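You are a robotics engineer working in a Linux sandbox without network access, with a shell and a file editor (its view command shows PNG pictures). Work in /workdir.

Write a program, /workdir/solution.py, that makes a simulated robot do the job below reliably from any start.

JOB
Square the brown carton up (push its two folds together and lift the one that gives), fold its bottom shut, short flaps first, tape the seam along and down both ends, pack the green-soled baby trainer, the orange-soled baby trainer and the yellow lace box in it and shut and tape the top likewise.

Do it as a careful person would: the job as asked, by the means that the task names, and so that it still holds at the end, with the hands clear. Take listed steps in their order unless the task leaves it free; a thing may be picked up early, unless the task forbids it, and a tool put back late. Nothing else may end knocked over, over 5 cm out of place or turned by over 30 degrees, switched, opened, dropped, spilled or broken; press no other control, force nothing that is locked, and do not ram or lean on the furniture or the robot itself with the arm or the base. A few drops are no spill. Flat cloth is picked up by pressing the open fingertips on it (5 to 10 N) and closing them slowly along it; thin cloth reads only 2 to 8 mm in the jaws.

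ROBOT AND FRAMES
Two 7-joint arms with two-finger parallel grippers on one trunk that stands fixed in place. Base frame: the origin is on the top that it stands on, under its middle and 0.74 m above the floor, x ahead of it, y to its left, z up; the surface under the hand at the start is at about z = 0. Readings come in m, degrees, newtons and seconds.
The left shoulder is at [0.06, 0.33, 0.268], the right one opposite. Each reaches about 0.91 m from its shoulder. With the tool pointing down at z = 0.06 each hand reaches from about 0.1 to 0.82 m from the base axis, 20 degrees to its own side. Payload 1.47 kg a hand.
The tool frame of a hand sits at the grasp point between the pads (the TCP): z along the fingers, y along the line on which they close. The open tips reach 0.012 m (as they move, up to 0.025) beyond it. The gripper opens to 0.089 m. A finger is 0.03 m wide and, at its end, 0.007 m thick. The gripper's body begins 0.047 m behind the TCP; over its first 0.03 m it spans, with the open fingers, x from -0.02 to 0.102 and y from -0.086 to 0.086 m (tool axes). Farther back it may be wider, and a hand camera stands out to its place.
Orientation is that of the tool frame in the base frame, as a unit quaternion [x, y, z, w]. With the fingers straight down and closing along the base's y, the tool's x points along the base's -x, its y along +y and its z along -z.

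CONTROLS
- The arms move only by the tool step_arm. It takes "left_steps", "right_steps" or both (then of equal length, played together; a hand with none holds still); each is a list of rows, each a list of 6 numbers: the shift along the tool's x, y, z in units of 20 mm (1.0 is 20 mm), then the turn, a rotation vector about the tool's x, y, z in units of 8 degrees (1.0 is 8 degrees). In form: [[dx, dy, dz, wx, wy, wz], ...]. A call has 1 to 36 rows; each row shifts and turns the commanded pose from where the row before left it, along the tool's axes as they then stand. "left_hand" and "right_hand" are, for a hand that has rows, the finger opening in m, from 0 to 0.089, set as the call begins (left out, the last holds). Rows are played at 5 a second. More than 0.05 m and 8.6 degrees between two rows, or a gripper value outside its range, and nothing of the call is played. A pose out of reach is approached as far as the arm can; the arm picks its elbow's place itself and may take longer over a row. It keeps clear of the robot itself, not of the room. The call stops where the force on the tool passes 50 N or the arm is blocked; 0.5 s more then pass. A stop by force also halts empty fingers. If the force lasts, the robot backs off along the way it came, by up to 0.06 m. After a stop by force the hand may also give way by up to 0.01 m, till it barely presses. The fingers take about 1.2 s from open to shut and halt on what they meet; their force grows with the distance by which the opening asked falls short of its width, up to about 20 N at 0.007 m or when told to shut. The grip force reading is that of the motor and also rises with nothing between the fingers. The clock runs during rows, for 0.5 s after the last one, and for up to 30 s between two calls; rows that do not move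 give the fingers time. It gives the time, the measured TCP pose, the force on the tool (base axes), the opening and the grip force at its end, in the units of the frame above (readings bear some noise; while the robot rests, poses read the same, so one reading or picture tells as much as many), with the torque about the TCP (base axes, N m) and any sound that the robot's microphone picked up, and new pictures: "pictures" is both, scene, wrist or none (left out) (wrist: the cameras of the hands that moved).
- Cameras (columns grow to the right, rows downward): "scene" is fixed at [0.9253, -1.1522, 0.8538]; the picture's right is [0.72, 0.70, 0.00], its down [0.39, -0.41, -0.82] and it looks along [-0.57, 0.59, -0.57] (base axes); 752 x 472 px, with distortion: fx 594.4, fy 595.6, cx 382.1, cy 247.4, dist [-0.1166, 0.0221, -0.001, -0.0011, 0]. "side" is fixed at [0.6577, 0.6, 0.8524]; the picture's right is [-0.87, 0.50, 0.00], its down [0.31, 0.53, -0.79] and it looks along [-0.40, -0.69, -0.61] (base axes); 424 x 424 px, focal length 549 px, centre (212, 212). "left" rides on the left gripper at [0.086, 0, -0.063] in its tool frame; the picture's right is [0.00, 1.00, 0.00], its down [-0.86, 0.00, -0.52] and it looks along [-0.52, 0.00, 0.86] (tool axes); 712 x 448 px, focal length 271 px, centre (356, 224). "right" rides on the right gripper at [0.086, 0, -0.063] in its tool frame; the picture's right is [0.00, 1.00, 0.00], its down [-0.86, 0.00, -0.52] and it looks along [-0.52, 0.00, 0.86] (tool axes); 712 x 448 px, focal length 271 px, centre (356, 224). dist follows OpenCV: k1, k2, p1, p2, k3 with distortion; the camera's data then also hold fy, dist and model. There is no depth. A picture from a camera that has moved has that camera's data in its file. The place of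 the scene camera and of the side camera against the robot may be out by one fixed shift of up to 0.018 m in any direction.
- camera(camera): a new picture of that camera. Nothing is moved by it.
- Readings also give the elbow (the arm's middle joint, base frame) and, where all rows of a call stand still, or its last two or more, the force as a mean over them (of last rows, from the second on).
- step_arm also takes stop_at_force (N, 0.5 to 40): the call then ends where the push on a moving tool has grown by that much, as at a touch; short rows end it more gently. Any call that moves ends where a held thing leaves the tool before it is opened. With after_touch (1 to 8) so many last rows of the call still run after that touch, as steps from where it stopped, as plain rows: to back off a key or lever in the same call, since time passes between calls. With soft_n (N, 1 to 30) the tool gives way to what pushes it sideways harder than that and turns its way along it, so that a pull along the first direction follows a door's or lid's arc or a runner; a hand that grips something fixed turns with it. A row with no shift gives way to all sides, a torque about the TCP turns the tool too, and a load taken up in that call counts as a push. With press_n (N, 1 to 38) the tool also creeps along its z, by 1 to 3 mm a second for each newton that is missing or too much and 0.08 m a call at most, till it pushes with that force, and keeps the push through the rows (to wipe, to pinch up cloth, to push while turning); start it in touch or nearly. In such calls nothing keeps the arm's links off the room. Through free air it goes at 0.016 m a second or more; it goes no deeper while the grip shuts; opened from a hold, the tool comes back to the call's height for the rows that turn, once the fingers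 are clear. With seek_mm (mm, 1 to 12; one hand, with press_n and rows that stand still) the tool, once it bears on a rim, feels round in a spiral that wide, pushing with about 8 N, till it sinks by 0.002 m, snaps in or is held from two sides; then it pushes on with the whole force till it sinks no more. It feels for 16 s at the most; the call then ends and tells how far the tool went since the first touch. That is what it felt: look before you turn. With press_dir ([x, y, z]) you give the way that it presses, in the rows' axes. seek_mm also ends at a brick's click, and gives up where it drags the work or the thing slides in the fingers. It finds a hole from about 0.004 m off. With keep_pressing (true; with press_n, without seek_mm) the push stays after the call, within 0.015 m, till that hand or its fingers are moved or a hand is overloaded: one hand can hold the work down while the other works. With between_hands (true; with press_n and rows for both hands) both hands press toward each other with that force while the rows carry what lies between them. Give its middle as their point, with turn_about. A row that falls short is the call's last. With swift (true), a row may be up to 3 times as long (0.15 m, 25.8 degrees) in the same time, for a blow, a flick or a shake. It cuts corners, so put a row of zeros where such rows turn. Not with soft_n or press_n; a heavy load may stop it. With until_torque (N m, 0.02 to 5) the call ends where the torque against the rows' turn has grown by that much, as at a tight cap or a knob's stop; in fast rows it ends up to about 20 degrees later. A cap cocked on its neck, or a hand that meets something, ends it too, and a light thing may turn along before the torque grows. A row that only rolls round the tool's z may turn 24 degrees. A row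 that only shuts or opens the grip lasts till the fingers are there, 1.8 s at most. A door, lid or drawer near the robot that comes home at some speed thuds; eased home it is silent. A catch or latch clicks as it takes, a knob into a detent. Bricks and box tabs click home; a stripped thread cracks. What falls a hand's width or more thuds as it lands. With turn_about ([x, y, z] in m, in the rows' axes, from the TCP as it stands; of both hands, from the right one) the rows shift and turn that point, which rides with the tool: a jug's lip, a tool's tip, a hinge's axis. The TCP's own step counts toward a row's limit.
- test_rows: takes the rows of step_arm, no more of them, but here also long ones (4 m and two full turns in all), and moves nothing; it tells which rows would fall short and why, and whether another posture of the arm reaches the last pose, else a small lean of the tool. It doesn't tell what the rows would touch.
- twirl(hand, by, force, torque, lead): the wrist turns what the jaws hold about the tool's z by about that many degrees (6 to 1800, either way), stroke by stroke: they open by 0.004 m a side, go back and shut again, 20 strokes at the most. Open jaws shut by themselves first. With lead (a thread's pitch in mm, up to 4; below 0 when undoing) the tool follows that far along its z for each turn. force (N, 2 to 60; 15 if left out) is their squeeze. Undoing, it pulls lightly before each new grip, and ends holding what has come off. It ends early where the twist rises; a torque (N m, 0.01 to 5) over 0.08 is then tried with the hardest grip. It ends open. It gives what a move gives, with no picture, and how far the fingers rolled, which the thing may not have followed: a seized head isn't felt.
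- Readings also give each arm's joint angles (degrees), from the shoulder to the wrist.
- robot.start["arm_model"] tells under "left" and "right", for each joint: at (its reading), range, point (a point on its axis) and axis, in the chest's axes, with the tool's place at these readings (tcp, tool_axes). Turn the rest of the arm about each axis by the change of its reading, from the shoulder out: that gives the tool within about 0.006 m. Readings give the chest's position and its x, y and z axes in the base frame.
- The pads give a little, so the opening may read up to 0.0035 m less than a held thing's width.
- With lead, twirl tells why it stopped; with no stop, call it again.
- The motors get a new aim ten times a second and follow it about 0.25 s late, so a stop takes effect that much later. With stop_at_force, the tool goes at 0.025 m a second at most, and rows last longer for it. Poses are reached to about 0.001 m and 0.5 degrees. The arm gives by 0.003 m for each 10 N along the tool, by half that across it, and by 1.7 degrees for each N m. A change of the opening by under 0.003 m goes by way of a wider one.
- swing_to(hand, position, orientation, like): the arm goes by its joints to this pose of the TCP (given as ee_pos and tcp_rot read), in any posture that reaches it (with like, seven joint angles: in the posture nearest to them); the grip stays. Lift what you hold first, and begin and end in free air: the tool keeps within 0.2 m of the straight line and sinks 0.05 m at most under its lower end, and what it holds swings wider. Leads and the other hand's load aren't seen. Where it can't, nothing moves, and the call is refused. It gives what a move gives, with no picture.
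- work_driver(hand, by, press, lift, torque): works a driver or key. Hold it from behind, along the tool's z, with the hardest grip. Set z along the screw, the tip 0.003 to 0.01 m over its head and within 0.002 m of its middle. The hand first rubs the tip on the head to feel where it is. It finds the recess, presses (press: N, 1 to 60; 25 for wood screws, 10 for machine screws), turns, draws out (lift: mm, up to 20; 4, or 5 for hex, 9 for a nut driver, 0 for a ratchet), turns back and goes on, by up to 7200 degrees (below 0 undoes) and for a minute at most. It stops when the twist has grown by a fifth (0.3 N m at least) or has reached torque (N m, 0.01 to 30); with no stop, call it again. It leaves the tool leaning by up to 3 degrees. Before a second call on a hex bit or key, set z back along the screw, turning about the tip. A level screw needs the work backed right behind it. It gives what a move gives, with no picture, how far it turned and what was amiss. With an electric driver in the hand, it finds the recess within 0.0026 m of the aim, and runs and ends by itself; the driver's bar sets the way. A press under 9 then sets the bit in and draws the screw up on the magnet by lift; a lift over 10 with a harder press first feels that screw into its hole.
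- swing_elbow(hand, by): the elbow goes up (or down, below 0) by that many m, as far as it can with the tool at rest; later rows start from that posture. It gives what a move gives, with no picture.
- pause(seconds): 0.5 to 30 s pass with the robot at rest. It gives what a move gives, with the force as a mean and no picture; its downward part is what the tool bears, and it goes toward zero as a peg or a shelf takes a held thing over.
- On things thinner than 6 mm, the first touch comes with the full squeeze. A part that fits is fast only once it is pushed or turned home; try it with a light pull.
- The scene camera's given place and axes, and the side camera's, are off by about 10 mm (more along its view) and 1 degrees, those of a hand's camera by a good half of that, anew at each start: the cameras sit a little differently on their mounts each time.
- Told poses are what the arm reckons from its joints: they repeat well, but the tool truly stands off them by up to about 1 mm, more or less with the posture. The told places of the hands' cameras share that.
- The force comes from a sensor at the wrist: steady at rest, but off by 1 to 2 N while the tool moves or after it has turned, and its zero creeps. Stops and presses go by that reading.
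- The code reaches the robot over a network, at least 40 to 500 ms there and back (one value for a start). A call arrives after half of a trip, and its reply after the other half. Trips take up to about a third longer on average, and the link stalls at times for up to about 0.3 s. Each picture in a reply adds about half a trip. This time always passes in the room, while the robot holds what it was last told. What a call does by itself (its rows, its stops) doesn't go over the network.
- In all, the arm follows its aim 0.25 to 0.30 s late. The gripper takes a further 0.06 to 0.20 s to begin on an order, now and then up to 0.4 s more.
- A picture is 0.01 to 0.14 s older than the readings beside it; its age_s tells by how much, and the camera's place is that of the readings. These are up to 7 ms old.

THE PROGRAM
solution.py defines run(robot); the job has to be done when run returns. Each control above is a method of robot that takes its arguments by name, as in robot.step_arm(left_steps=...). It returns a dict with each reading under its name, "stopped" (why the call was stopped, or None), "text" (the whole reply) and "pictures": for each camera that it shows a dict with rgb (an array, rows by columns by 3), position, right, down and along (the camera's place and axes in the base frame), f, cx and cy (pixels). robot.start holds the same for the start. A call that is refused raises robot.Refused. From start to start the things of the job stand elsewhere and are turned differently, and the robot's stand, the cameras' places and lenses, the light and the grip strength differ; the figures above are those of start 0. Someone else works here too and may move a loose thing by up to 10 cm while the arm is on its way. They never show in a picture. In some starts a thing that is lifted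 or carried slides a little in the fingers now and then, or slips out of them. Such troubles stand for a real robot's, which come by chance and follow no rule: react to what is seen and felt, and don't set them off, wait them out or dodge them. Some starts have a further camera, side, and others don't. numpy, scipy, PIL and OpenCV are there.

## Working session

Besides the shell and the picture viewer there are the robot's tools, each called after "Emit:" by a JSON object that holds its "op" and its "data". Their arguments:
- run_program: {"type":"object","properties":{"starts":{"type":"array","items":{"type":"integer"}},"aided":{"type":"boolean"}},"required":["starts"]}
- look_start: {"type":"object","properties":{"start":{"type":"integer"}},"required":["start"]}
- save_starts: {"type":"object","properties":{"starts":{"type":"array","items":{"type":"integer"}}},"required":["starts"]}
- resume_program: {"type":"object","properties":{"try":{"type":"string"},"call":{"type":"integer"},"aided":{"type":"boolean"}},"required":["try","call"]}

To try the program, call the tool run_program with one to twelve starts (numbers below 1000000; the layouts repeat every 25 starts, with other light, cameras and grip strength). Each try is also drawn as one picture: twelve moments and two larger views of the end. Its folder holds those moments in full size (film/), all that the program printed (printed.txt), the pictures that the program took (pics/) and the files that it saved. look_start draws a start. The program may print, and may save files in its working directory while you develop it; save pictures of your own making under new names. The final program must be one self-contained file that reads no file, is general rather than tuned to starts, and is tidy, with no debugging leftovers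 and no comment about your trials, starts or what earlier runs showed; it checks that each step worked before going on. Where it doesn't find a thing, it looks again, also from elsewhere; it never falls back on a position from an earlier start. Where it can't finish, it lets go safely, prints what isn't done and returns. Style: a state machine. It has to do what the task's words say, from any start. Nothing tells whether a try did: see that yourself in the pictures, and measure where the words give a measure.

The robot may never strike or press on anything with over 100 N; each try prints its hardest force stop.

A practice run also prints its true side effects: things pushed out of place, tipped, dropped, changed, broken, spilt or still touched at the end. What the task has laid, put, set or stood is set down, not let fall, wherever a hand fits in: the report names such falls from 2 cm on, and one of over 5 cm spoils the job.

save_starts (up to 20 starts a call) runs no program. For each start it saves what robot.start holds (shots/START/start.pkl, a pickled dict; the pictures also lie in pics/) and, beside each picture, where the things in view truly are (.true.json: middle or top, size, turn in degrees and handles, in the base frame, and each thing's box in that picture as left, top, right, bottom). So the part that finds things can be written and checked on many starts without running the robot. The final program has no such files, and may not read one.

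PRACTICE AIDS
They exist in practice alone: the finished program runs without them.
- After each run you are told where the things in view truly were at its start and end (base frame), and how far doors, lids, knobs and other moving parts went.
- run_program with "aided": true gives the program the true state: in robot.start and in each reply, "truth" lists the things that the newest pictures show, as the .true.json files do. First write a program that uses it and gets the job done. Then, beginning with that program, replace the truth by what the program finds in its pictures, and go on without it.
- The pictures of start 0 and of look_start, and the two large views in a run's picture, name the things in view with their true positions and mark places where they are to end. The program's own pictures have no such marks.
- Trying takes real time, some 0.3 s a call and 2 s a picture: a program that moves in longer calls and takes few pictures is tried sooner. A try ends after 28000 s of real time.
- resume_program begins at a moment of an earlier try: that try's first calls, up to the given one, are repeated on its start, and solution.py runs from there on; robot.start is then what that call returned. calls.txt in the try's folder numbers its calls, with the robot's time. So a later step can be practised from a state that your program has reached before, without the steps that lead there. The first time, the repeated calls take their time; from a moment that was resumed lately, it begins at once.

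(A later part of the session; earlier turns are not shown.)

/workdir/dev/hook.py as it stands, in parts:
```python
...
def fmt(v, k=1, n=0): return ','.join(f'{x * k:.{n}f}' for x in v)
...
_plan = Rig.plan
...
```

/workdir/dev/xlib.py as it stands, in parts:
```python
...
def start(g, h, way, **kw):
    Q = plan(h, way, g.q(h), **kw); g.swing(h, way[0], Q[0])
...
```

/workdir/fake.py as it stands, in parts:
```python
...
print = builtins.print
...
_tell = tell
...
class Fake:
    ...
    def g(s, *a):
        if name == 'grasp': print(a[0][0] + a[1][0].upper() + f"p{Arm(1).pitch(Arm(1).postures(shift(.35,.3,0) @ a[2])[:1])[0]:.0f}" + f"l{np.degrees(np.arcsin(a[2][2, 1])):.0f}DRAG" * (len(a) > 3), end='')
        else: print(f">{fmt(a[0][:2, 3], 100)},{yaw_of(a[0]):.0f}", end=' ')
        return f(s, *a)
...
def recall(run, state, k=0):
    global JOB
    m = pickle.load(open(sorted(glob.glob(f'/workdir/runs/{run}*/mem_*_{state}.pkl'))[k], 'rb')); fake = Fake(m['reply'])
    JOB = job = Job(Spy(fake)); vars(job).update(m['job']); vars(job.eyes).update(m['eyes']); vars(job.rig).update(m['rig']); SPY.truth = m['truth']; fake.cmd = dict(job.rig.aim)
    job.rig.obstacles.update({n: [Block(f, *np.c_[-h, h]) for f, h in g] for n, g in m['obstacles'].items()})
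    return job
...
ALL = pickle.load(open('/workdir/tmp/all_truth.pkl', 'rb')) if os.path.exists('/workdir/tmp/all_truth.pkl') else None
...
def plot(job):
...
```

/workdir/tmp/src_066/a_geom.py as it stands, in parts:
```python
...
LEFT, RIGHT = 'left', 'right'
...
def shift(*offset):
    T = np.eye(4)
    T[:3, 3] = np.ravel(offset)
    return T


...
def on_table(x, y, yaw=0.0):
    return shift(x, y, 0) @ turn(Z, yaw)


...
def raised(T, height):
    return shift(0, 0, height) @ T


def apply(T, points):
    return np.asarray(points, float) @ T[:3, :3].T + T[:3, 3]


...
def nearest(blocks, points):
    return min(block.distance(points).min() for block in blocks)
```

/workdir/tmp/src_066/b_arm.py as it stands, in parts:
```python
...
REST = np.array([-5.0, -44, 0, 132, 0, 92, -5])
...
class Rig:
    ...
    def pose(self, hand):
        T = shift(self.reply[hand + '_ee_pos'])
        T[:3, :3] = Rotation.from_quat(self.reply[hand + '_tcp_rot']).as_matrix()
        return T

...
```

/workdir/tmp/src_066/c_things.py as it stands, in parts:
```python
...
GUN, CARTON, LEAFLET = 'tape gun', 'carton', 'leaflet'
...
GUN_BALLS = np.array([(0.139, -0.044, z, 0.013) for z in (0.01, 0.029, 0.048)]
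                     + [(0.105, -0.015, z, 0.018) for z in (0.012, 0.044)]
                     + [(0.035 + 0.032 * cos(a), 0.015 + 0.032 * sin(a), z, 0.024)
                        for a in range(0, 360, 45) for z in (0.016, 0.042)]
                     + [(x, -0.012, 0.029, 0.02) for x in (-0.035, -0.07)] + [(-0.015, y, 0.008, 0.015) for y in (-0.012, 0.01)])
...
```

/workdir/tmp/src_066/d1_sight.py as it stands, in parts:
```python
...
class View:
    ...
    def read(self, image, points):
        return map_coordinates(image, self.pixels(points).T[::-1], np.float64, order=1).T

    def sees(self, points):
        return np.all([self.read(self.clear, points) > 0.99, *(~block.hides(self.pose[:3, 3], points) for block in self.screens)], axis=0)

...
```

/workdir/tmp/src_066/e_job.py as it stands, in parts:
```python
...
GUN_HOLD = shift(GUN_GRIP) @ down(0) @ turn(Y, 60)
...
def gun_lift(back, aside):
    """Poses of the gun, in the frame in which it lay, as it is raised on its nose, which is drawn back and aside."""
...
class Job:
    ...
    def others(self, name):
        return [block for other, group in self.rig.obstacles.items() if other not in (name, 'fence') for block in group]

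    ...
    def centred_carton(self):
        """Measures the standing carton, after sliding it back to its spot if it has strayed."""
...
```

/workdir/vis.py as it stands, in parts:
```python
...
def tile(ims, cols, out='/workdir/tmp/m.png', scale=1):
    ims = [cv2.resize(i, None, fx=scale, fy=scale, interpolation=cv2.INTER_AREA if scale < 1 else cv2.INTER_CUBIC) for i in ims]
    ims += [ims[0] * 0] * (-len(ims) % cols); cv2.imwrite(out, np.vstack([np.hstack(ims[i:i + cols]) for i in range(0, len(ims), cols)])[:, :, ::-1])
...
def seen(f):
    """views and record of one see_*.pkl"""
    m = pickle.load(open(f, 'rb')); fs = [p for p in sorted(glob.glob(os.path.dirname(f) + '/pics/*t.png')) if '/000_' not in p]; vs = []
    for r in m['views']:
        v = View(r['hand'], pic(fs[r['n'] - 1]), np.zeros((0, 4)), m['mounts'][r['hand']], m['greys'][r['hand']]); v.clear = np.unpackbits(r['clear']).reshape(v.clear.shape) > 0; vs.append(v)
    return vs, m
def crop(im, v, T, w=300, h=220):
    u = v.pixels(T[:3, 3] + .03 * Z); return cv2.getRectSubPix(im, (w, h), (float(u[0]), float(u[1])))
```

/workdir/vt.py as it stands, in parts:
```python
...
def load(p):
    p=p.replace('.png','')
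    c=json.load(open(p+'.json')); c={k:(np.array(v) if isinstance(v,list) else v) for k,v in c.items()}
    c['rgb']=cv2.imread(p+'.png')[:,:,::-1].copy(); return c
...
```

View /workdir/runs/066_start26/film.png

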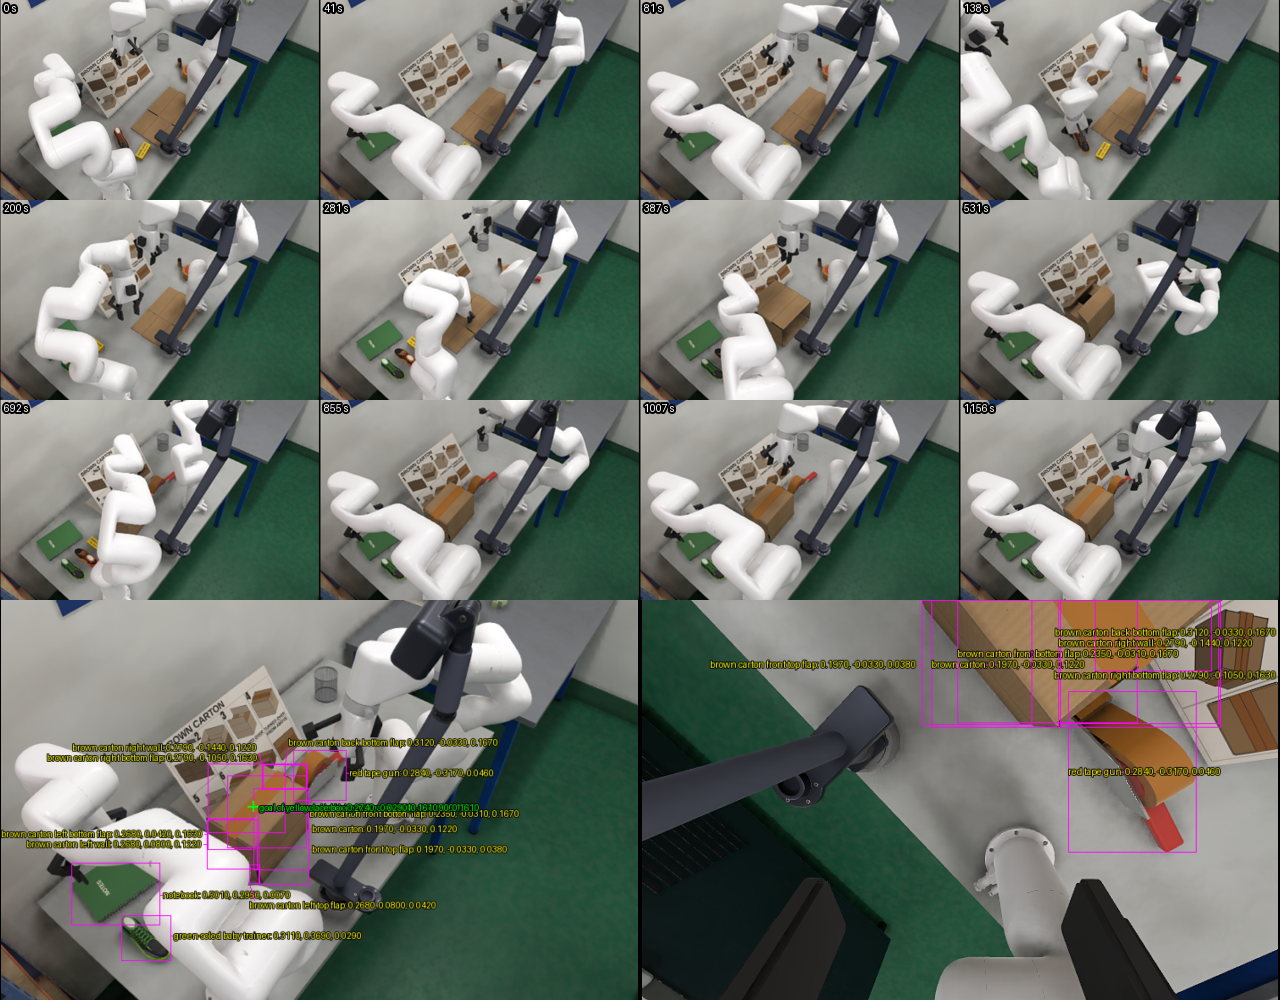

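```bash
cd /workdir && python3 - <<'EOF'
exec(open('fake.py').read())
for s in range(25):
    t=ALL[s]; g=t.get('red tape gun'); p=t.get('pen pot'); l=t['leaflet']
    print(s, 'gun',g and (fmt(g['centre'],1000),g['yaw']), 'pot',p and fmt(p['centre'],1000),'leaf',fmt(l['centre'],1000),l['yaw'], 'nb', fmt(t['notebook']['centre'],1000))
print(ALL[1]['red tape gun'])
EOF
grep -l "SEE fallen tape\|left the tool" runs/06*/log.txt | wc -l; grep -h "r .*w0 |.*right hand): the held" runs/0[56]*/log.txt | cut -c1-80
```

```text
0 gun ('20,146,29', -179.0) pot None leaf -185,-230,0 90 nb -201,-695,7
1 gun ('160,-526,29', 10.0) pot 501,-635,49 leaf 485,-170,133 -90.0 nb 501,295,7
2 gun ('153,-548,29', 6.0) pot 501,-635,49 leaf 464,-180,133 -79.0 nb 501,295,7
3 gun ('160,-526,29', 10.0) pot 501,-635,49 leaf 485,-170,133 -90.0 nb 501,295,7
4 gun ('188,-503,29', -3.0) pot 501,-635,49 leaf 477,-259,133 -85.0 nb 501,295,7
5 gun ('200,-550,0', 15) pot None leaf 496,-154,133 -97.0 nb 501,295,7
6 gun ('229,-497,29', 1.0) pot 501,-635,49 leaf 419,-164,133 -81.0 nb 501,295,7
7 gun ('164,-539,29', 29.0) pot 501,-635,49 leaf 490,-222,133 -91.0 nb 501,295,7
8 gun ('160,-576,29', 10.0) pot 501,-685,49 leaf 485,-220,133 -90.0 nb 501,245,7
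9 gun ('241,-545,29', 13.0) pot 501,-635,49 leaf 474,-144,133 -93.0 nb 501,295,7
10 gun ('160,-526,29', 10.0) pot 501,-635,49 leaf 485,-170,133 -90.0 nb 501,295,7
11 gun ('140,-569,29', -1.0) pot 501,-735,49 leaf 440,-206,133 -88.0 nb 501,195,7
12 gun ('277,-549,29', -13.0) pot 501,-635,49 leaf 434,-106,133 -95.0 nb 501,295,7
13 gun ('263,-641,29', 3.0) pot 501,-735,49 leaf 482,-192,133 -90.0 nb 501,195,7
14 gun ('200,-550,0', 15) pot None leaf 485,-170,133 -90.0 nb 501,295,7
15 gun ('219,-536,29', 35.0) pot 501,-635,49 leaf 508,-220,133 -88.0 nb 501,295,7
16 gun ('160,-526,29', 10.0) pot 501,-635,49 leaf 485,-170,133 -90.0 nb 501,295,7
17 gun ('20,146,29', -179.0) pot None leaf -185,-230,0 90 nb -201,-695,7
18 gun ('135,-555,29', -2.0) pot 501,-735,49 leaf 460,-304,133 -96.0 nb 501,195,7
19 gun ('200,-550,0', 15) pot None leaf 485,-170,133 -90.0 nb 501,295,7
20 gun ('200,-550,0', 15) pot None leaf 485,-170,133 -90.0 nb 501,295,7
21 gun ('200,-550,0', 15) pot None leaf 485,-170,133 -90.0 nb 501,295,7
22 gun ('194,-538,29', 28.0) pot 501,-635,49 leaf 499,-90,133 -87.0 nb 501,295,7
23 gun ('200,-550,0', 15) pot None leaf 485,-170,133 -90.0 nb 501,295,7
24 gun ('200,-550,0', 15) pot None leaf 485,-220,133 -90.0 nb 501,245,7
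{'name': 'red tape gun', 'centre': [0.16, -0.526, 0.029], 'size': [0.307, 0.125, 0.058], 'yaw': 10.0, 'tilt': 0, 'foot_top_z': [0.0, 0.058], 'handles': [[0.071, -0.559, 0.029]]}
33
  596 sw r 350,-642,442 F 1,1,2 w0 |  heard: thud stopped (right hand): the held
  507 st r 148,-597,212 F -1,-1,0 w0 |  stopped in row 27 (right hand): the held
  60 st r 272,71,145 F -0,0,-0 w0 |  stopped in row 8 (right hand): the held thi
  342 st r 90,-556,139 F -0,1,-1 w0 |  stopped in row 8 (right hand): the held t
  378 st r 203,-538,246 F 0,-1,-1 w0 |  stopped in row 15 (right hand): the held
  414 st r 348,-580,351 F -0,-0,0 w0 |  stopped in row 25 (right hand): the held
  92 sw r 296,278,145 F 0,0,0 w0 |  stopped (right hand): the held thing left th
  83 sw r 298,194,145 F 0,0,0 w0 |  stopped (right hand): the held thing left th
  383 st r 302,-479,259 F -1,-1,1 w0 |  heard: snap stopped in row 8 (right hand
  431 st r 285,-522,270 F -1,1,-2 w0 |  stopped in row 14 (right hand): the held
```

```bash
cd /workdir
cat tmp/who.py tmp/opts.py; python3 - <<'EOF'
exec(open('fake.py').read())
job=recall('066_start37','take_gun'); job.centred_carton(); place=job.eyes.places[GUN]; hold=GUN_HOLD
def room(T): return nearest(job.others(GUN), apply(place @ T, GUN_BALLS[:, :3]))
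for back in (0,.1,.2,.3,.4):
    for aside in (0,-.06,.06):
        lift=np.array(gun_lift(back,aside)); way=list(place@[raised(hold,.09),*(lift@hold)])
        c,tr=_plan(job.rig,{RIGHT:way},[GUN],REST,1000); print(back,aside,f'{min(map(room,lift)):.3f}',end=''); _tell(job.rig,{RIGHT:way},[GUN],c,tr)
EOF
```

```text
def who(rig,tr,touching,n=3):
    o=[]
    for h,Q in tr.items():
        c,r=rig.balls(h,Q); a=rig.arms[h]
        for name,g in rig.obstacles.items():
            if name in touching: continue
            d=np.min([b.distance(c)-r for b in g],0)[:,:len(a.link)]; d[:,a.link==0]=9; i,j=np.unravel_index(d.argmin(),d.shape); o.append((round(d.min()*1e3),h[0],name[:6],f'link{a.link[j]} step{i}/{len(Q)} at {fmt(c[i,j],1e3)}'))
    print(sorted(o)[:n])
class Stop(Exception): pass
def ways_of(job,f):
    def rd(ways,touching=()):
        global W; W=ways; raise Stop
    job.rig.ready=rd
    try: f()
    except Stop: pass
    del job.rig.ready; return W
exec(open('fake.py').read())
def options(rig,hand,way,touching=(CARTON,),n=6,alone=True):
    w=fill_in({hand:way},.03,8)[hand]; o=[]
    for st,Q in rig.tracks(hand,w,alone):
        cl=rig.clearance(hand,Q,touching); a,b=(d.min() for d in cl); m=rig.spacing(hand,Q).min()
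        o.append((10*(st+shortfall(a,.072,.006)+shortfall(b,.025,.007)+shortfall(m,.06,.011)),st*10,a*1e3,cl[0].argmin(),b*1e3,cl[1].argmin(),m*1e3,rig.arms[hand].spare_travel(Q).min(),*Q[0]))
    for k in sorted(o)[:n]: print('   c10,st10,own,i,room,i,mut,lim',fmt(k[:8]),' q',fmt(k[8:]))
0 0 0.214    plan  108.3 mut 258 | r -75,-103,-118,179,-65,74,-65 o/r 20,-3 lim 0
0 -0.06 0.214    plan  91.3 mut 253 | r -71,-93,-112,180,-58,64,-70 o/r 21,11 lim 1
0 0.06 0.164    plan  140.9 mut 258 | r -75,-103,-118,179,-65,74,-65 o/r 16,-17 lim -1
0.1 0 0.214    plan  85.0 mut 253 | r -71,-93,-112,180,-58,64,-70 o/r 23,13 lim -0
0.1 -0.06 0.214    plan  79.6 mut 253 | r -71,-93,-112,180,-58,64,-70 o/r 25,13 lim 1
0.1 0.06 0.167    plan  115.4 mut 258 | r -75,-103,-118,179,-65,74,-65 o/r 18,-3 lim -1
0.2 0 0.214    plan  79.6 mut 237 | r -71,-93,-112,180,-58,64,-70 o/r 25,13 lim 1
0.2 -0.06 0.214    plan  79.3 mut 248 | r -71,-93,-112,180,-58,64,-70 o/r 25,13 lim 1
0.2 0.06 0.184    plan  115.3 mut 242 | r -75,-103,-118,179,-65,74,-65 o/r 19,-9 lim 2
0.3 0 0.214    plan  46.6 mut 448 | r -152,21,18,163,-122,-53,0 o/r 43,17 lim -0
0.3 -0.06 0.214    plan  37.9 mut 376 | r -23,-87,-86,160,137,-40,130 o/r 47,21 lim 1
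0.3 0.06 0.214    plan  104.2 mut 226 | r -75,-103,-118,179,-65,74,-65 o/r 23,-9 lim 2
0.4 0 0.214    plan  32.6 mut 404 | r 5,-27,-140,161,-130,-44,10 o/r 57,2 lim 6
0.4 -0.06 0.214    plan  32.3 mut 384 | r -21,-63,-99,155,171,-31,85 o/r 50,18 lim 3
0.4 0.06 0.214    plan  65.5 mut 319 | r -21,-63,-99,155,171,-31,85 o/r 35,5 lim 1
```

```bash
cd /workdir && grep -l "r .*w0 |.*right hand): the held" runs/0[56]*/log.txt; python3 - <<'EOF'
from vis import *
done={}
for f in sorted(glob.glob('runs/0[56]*/see_*_tape.pkl')):
    m=pickle.load(open(f,'rb')); t=m['truth'].get('red tape gun')
    if t and len(m['views'])>2:
        k=(f.split('/')[1],tuple(t['centre']),t['yaw'],t['tilt'],tuple(t['foot_top_z']),str(t.get('handles')))
        if int(f.split('_')[-2])>100 and k not in done and (t['tilt'] or abs(t['yaw'])>40 or t['centre'][1]<-.6): done[k]=f; print(k,f.split('/')[-1],len(m['views']))
vs,m=seen(sorted(glob.glob('runs/066_start26/see_*_tape.pkl'))[-1])
T=shift(m['truth']['red tape gun']['centre'])
tile([crop(v.rgb,v,T,300,260) for v in vs if v.sees(T[None,:3,3])[0]],4)
EOF
```

```text
runs/059_start13/log.txt
runs/059_start8/log.txt
runs/060_start19/log.txt
runs/060_start21/log.txt
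runs/060_start8/log.txt
runs/065_start8/log.txt
runs/066_start26/log.txt
runs/066_start41/log.txt
('059_start13', (0.458, -0.749, 0.027), -113.0, 176, (-0.013, 0.068), '[[0.51, -0.67, 0.021]]') see_0618_tape.pkl 10
('060_start21', (0.344, -0.572, 0.049), -105.0, 90, (-0.064, 0.163), '[[0.368, -0.482, 0.032]]') see_0436_tape.pkl 10
('066_start26', (0.284, -0.317, 0.046), 89.0, 90, (-0.034, 0.125), '[[0.282, -0.408, 0.018]]') see_0405_tape.pkl 10
('066_start41', (0.284, -0.673, 0.029), -55.0, 0, (0.0, 0.058), '[[0.216, -0.607, 0.029]]') see_0453_tape.pkl 10
```

View /workdir/tmp/m.png

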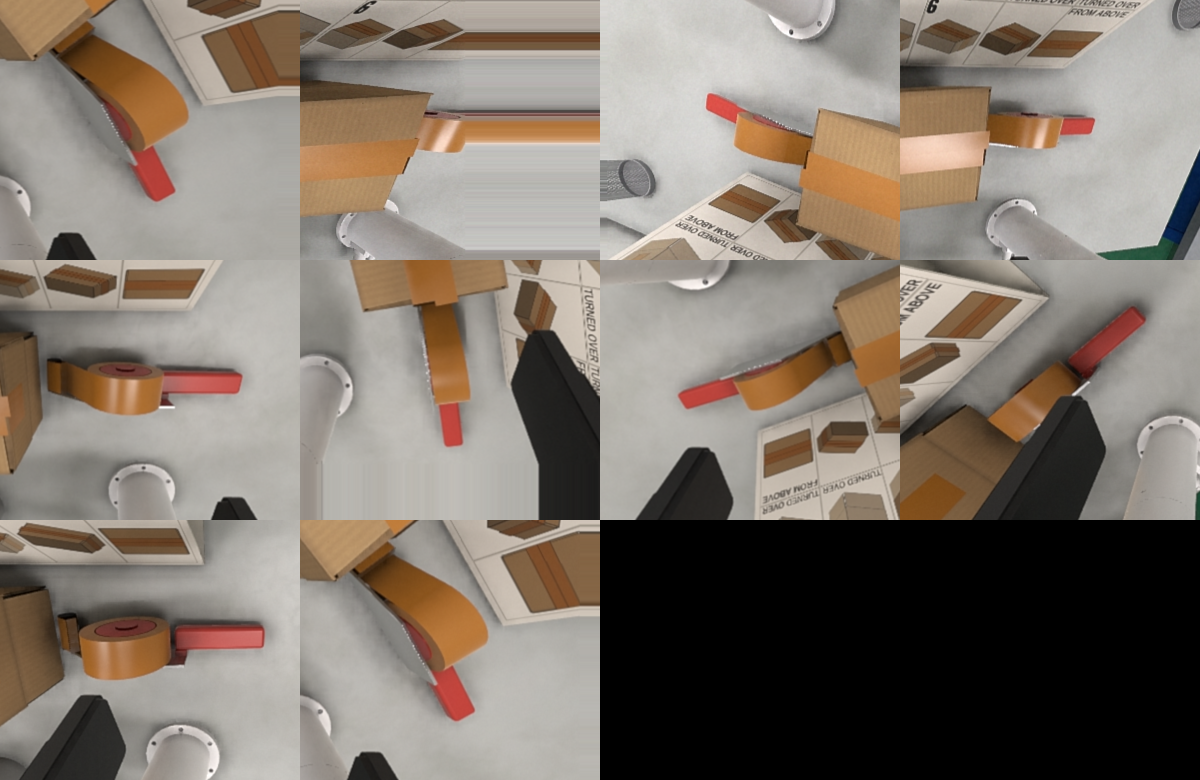

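```bash
cd /workdir && python3 - <<'EOF'
from vis import *
ims=[]
for f in ('060_start21/see_0436','059_start13/see_0618'):
    vs,m=seen(f'runs/{f}_tape.pkl'); T=shift(m['truth']['red tape gun']['centre'])
    vs=sorted([v for v in vs if v.sees(T[None,:3,3])[0]],key=lambda v:norm(v.pose[:3,3]-T[:3,3])); print(len(vs))
    ims+=[crop(v.rgb,v,T,300,240) for v in vs[:4]]
tile(ims,4)
EOF
```

```text
5
3
```

View /workdir/tmp/m.png

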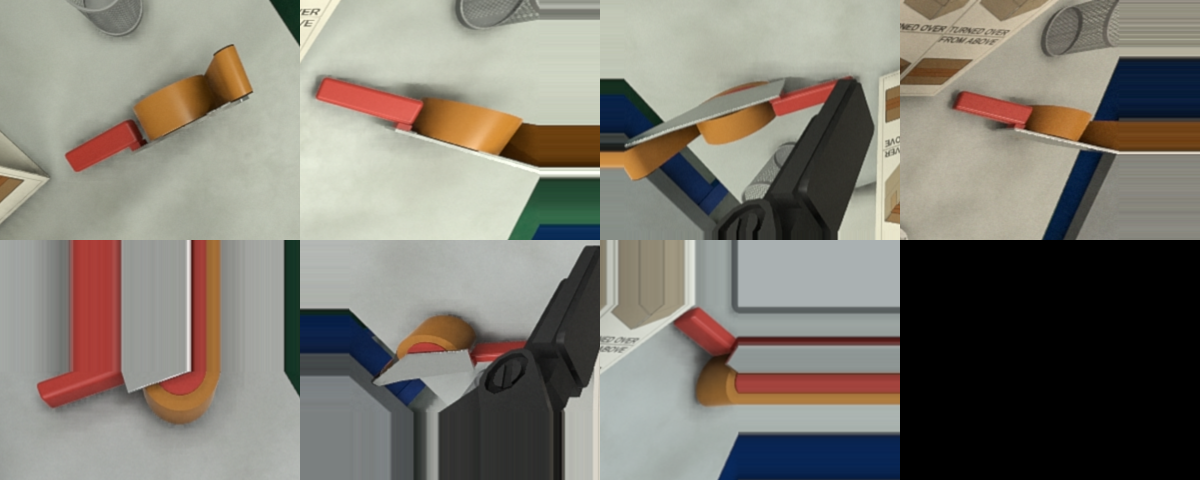

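```bash
cd /workdir && cat > tmp/gm.py <<'EOF'
exec(open('fake.py').read())
P=int(os.environ['P']); job=recall('066_start37','take_gun'); job.centred_carton(); hold=GUN_HOLD
ways=[[raised(hold,.09),*(np.array(gun_lift(b,0))@hold)] for b in (0,.1)]
for yaw in [(-120,-90,-60,-30,0,20),(40,60,90,120,150,180)][P]:
    print(yaw, ' | '.join(' '.join(f"{min(25,min(_plan(job.rig,{RIGHT:list(on_table(x,y,yaw)@w)},[GUN],REST)[0] for w in ways)):2.0f}" for x in (.1,.15,.2,.25,.3)) for y in (-.5,-.55,-.6,-.65)))
EOF
./par tmp/gm.py; python3 - <<'EOF'
exec(open('fake.py').read())
ims=[plot(recall(r,'take_gun')) for r in ('066_start37','065_start11','066_start8')]
cv2.imwrite('tmp/m.png',np.vstack(ims))
EOF
```

```text
-120 25 25  9 23 25 | 25  9  6 21 25 | 25 10  4 25 25 | 25  9  3  2  4
-90 25 25 25 25 25 | 25 25 25 25  9 | 25 25 25 25 11 | 25 25 25 25  6
-60 25 25 25 25 25 | 25 25 25 25 25 | 25 25 25 25 25 | 25 25 25 25 25
-30 25 25 25 25 25 | 10 25 25 25 25 |  5 25 25 25 25 |  2  5 16 25 25
0  2  2  5 14 25 |  2  2  2  4  6 |  3  2  1  2  2 |  3  2  1  1  1
20  4  2  2  2  2 |  6  2  2  1  1 |  3  2  2  1  1 |  2  2  2  1  1
40  3  2  2  1  1 |  5  2  2  2  1 | 15 15 15 15 15 | 25 25 25 25 25
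60 22  2  2  2  2 | 25 25 25 25 25 | 25 25 25 25 25 | 25 25 25 25 25
90 25 25 24 23 23 | 25 25 25 25 25 | 25 25 25 25 25 | 25 25 25 25 25
120 25 25 25 25 25 | 25 25 25 25 25 | 25 25 25 25 25 | 25 25 25 25 25
150 25 25 25 25 25 |  5 25 25 25 25 |  2 25 25 25 25 |  2 25 25 25 25
180  9  8  5 25 25 |  3  7  6 23 25 | 23 25 25 25 25 | 22 25 25 25 25
```

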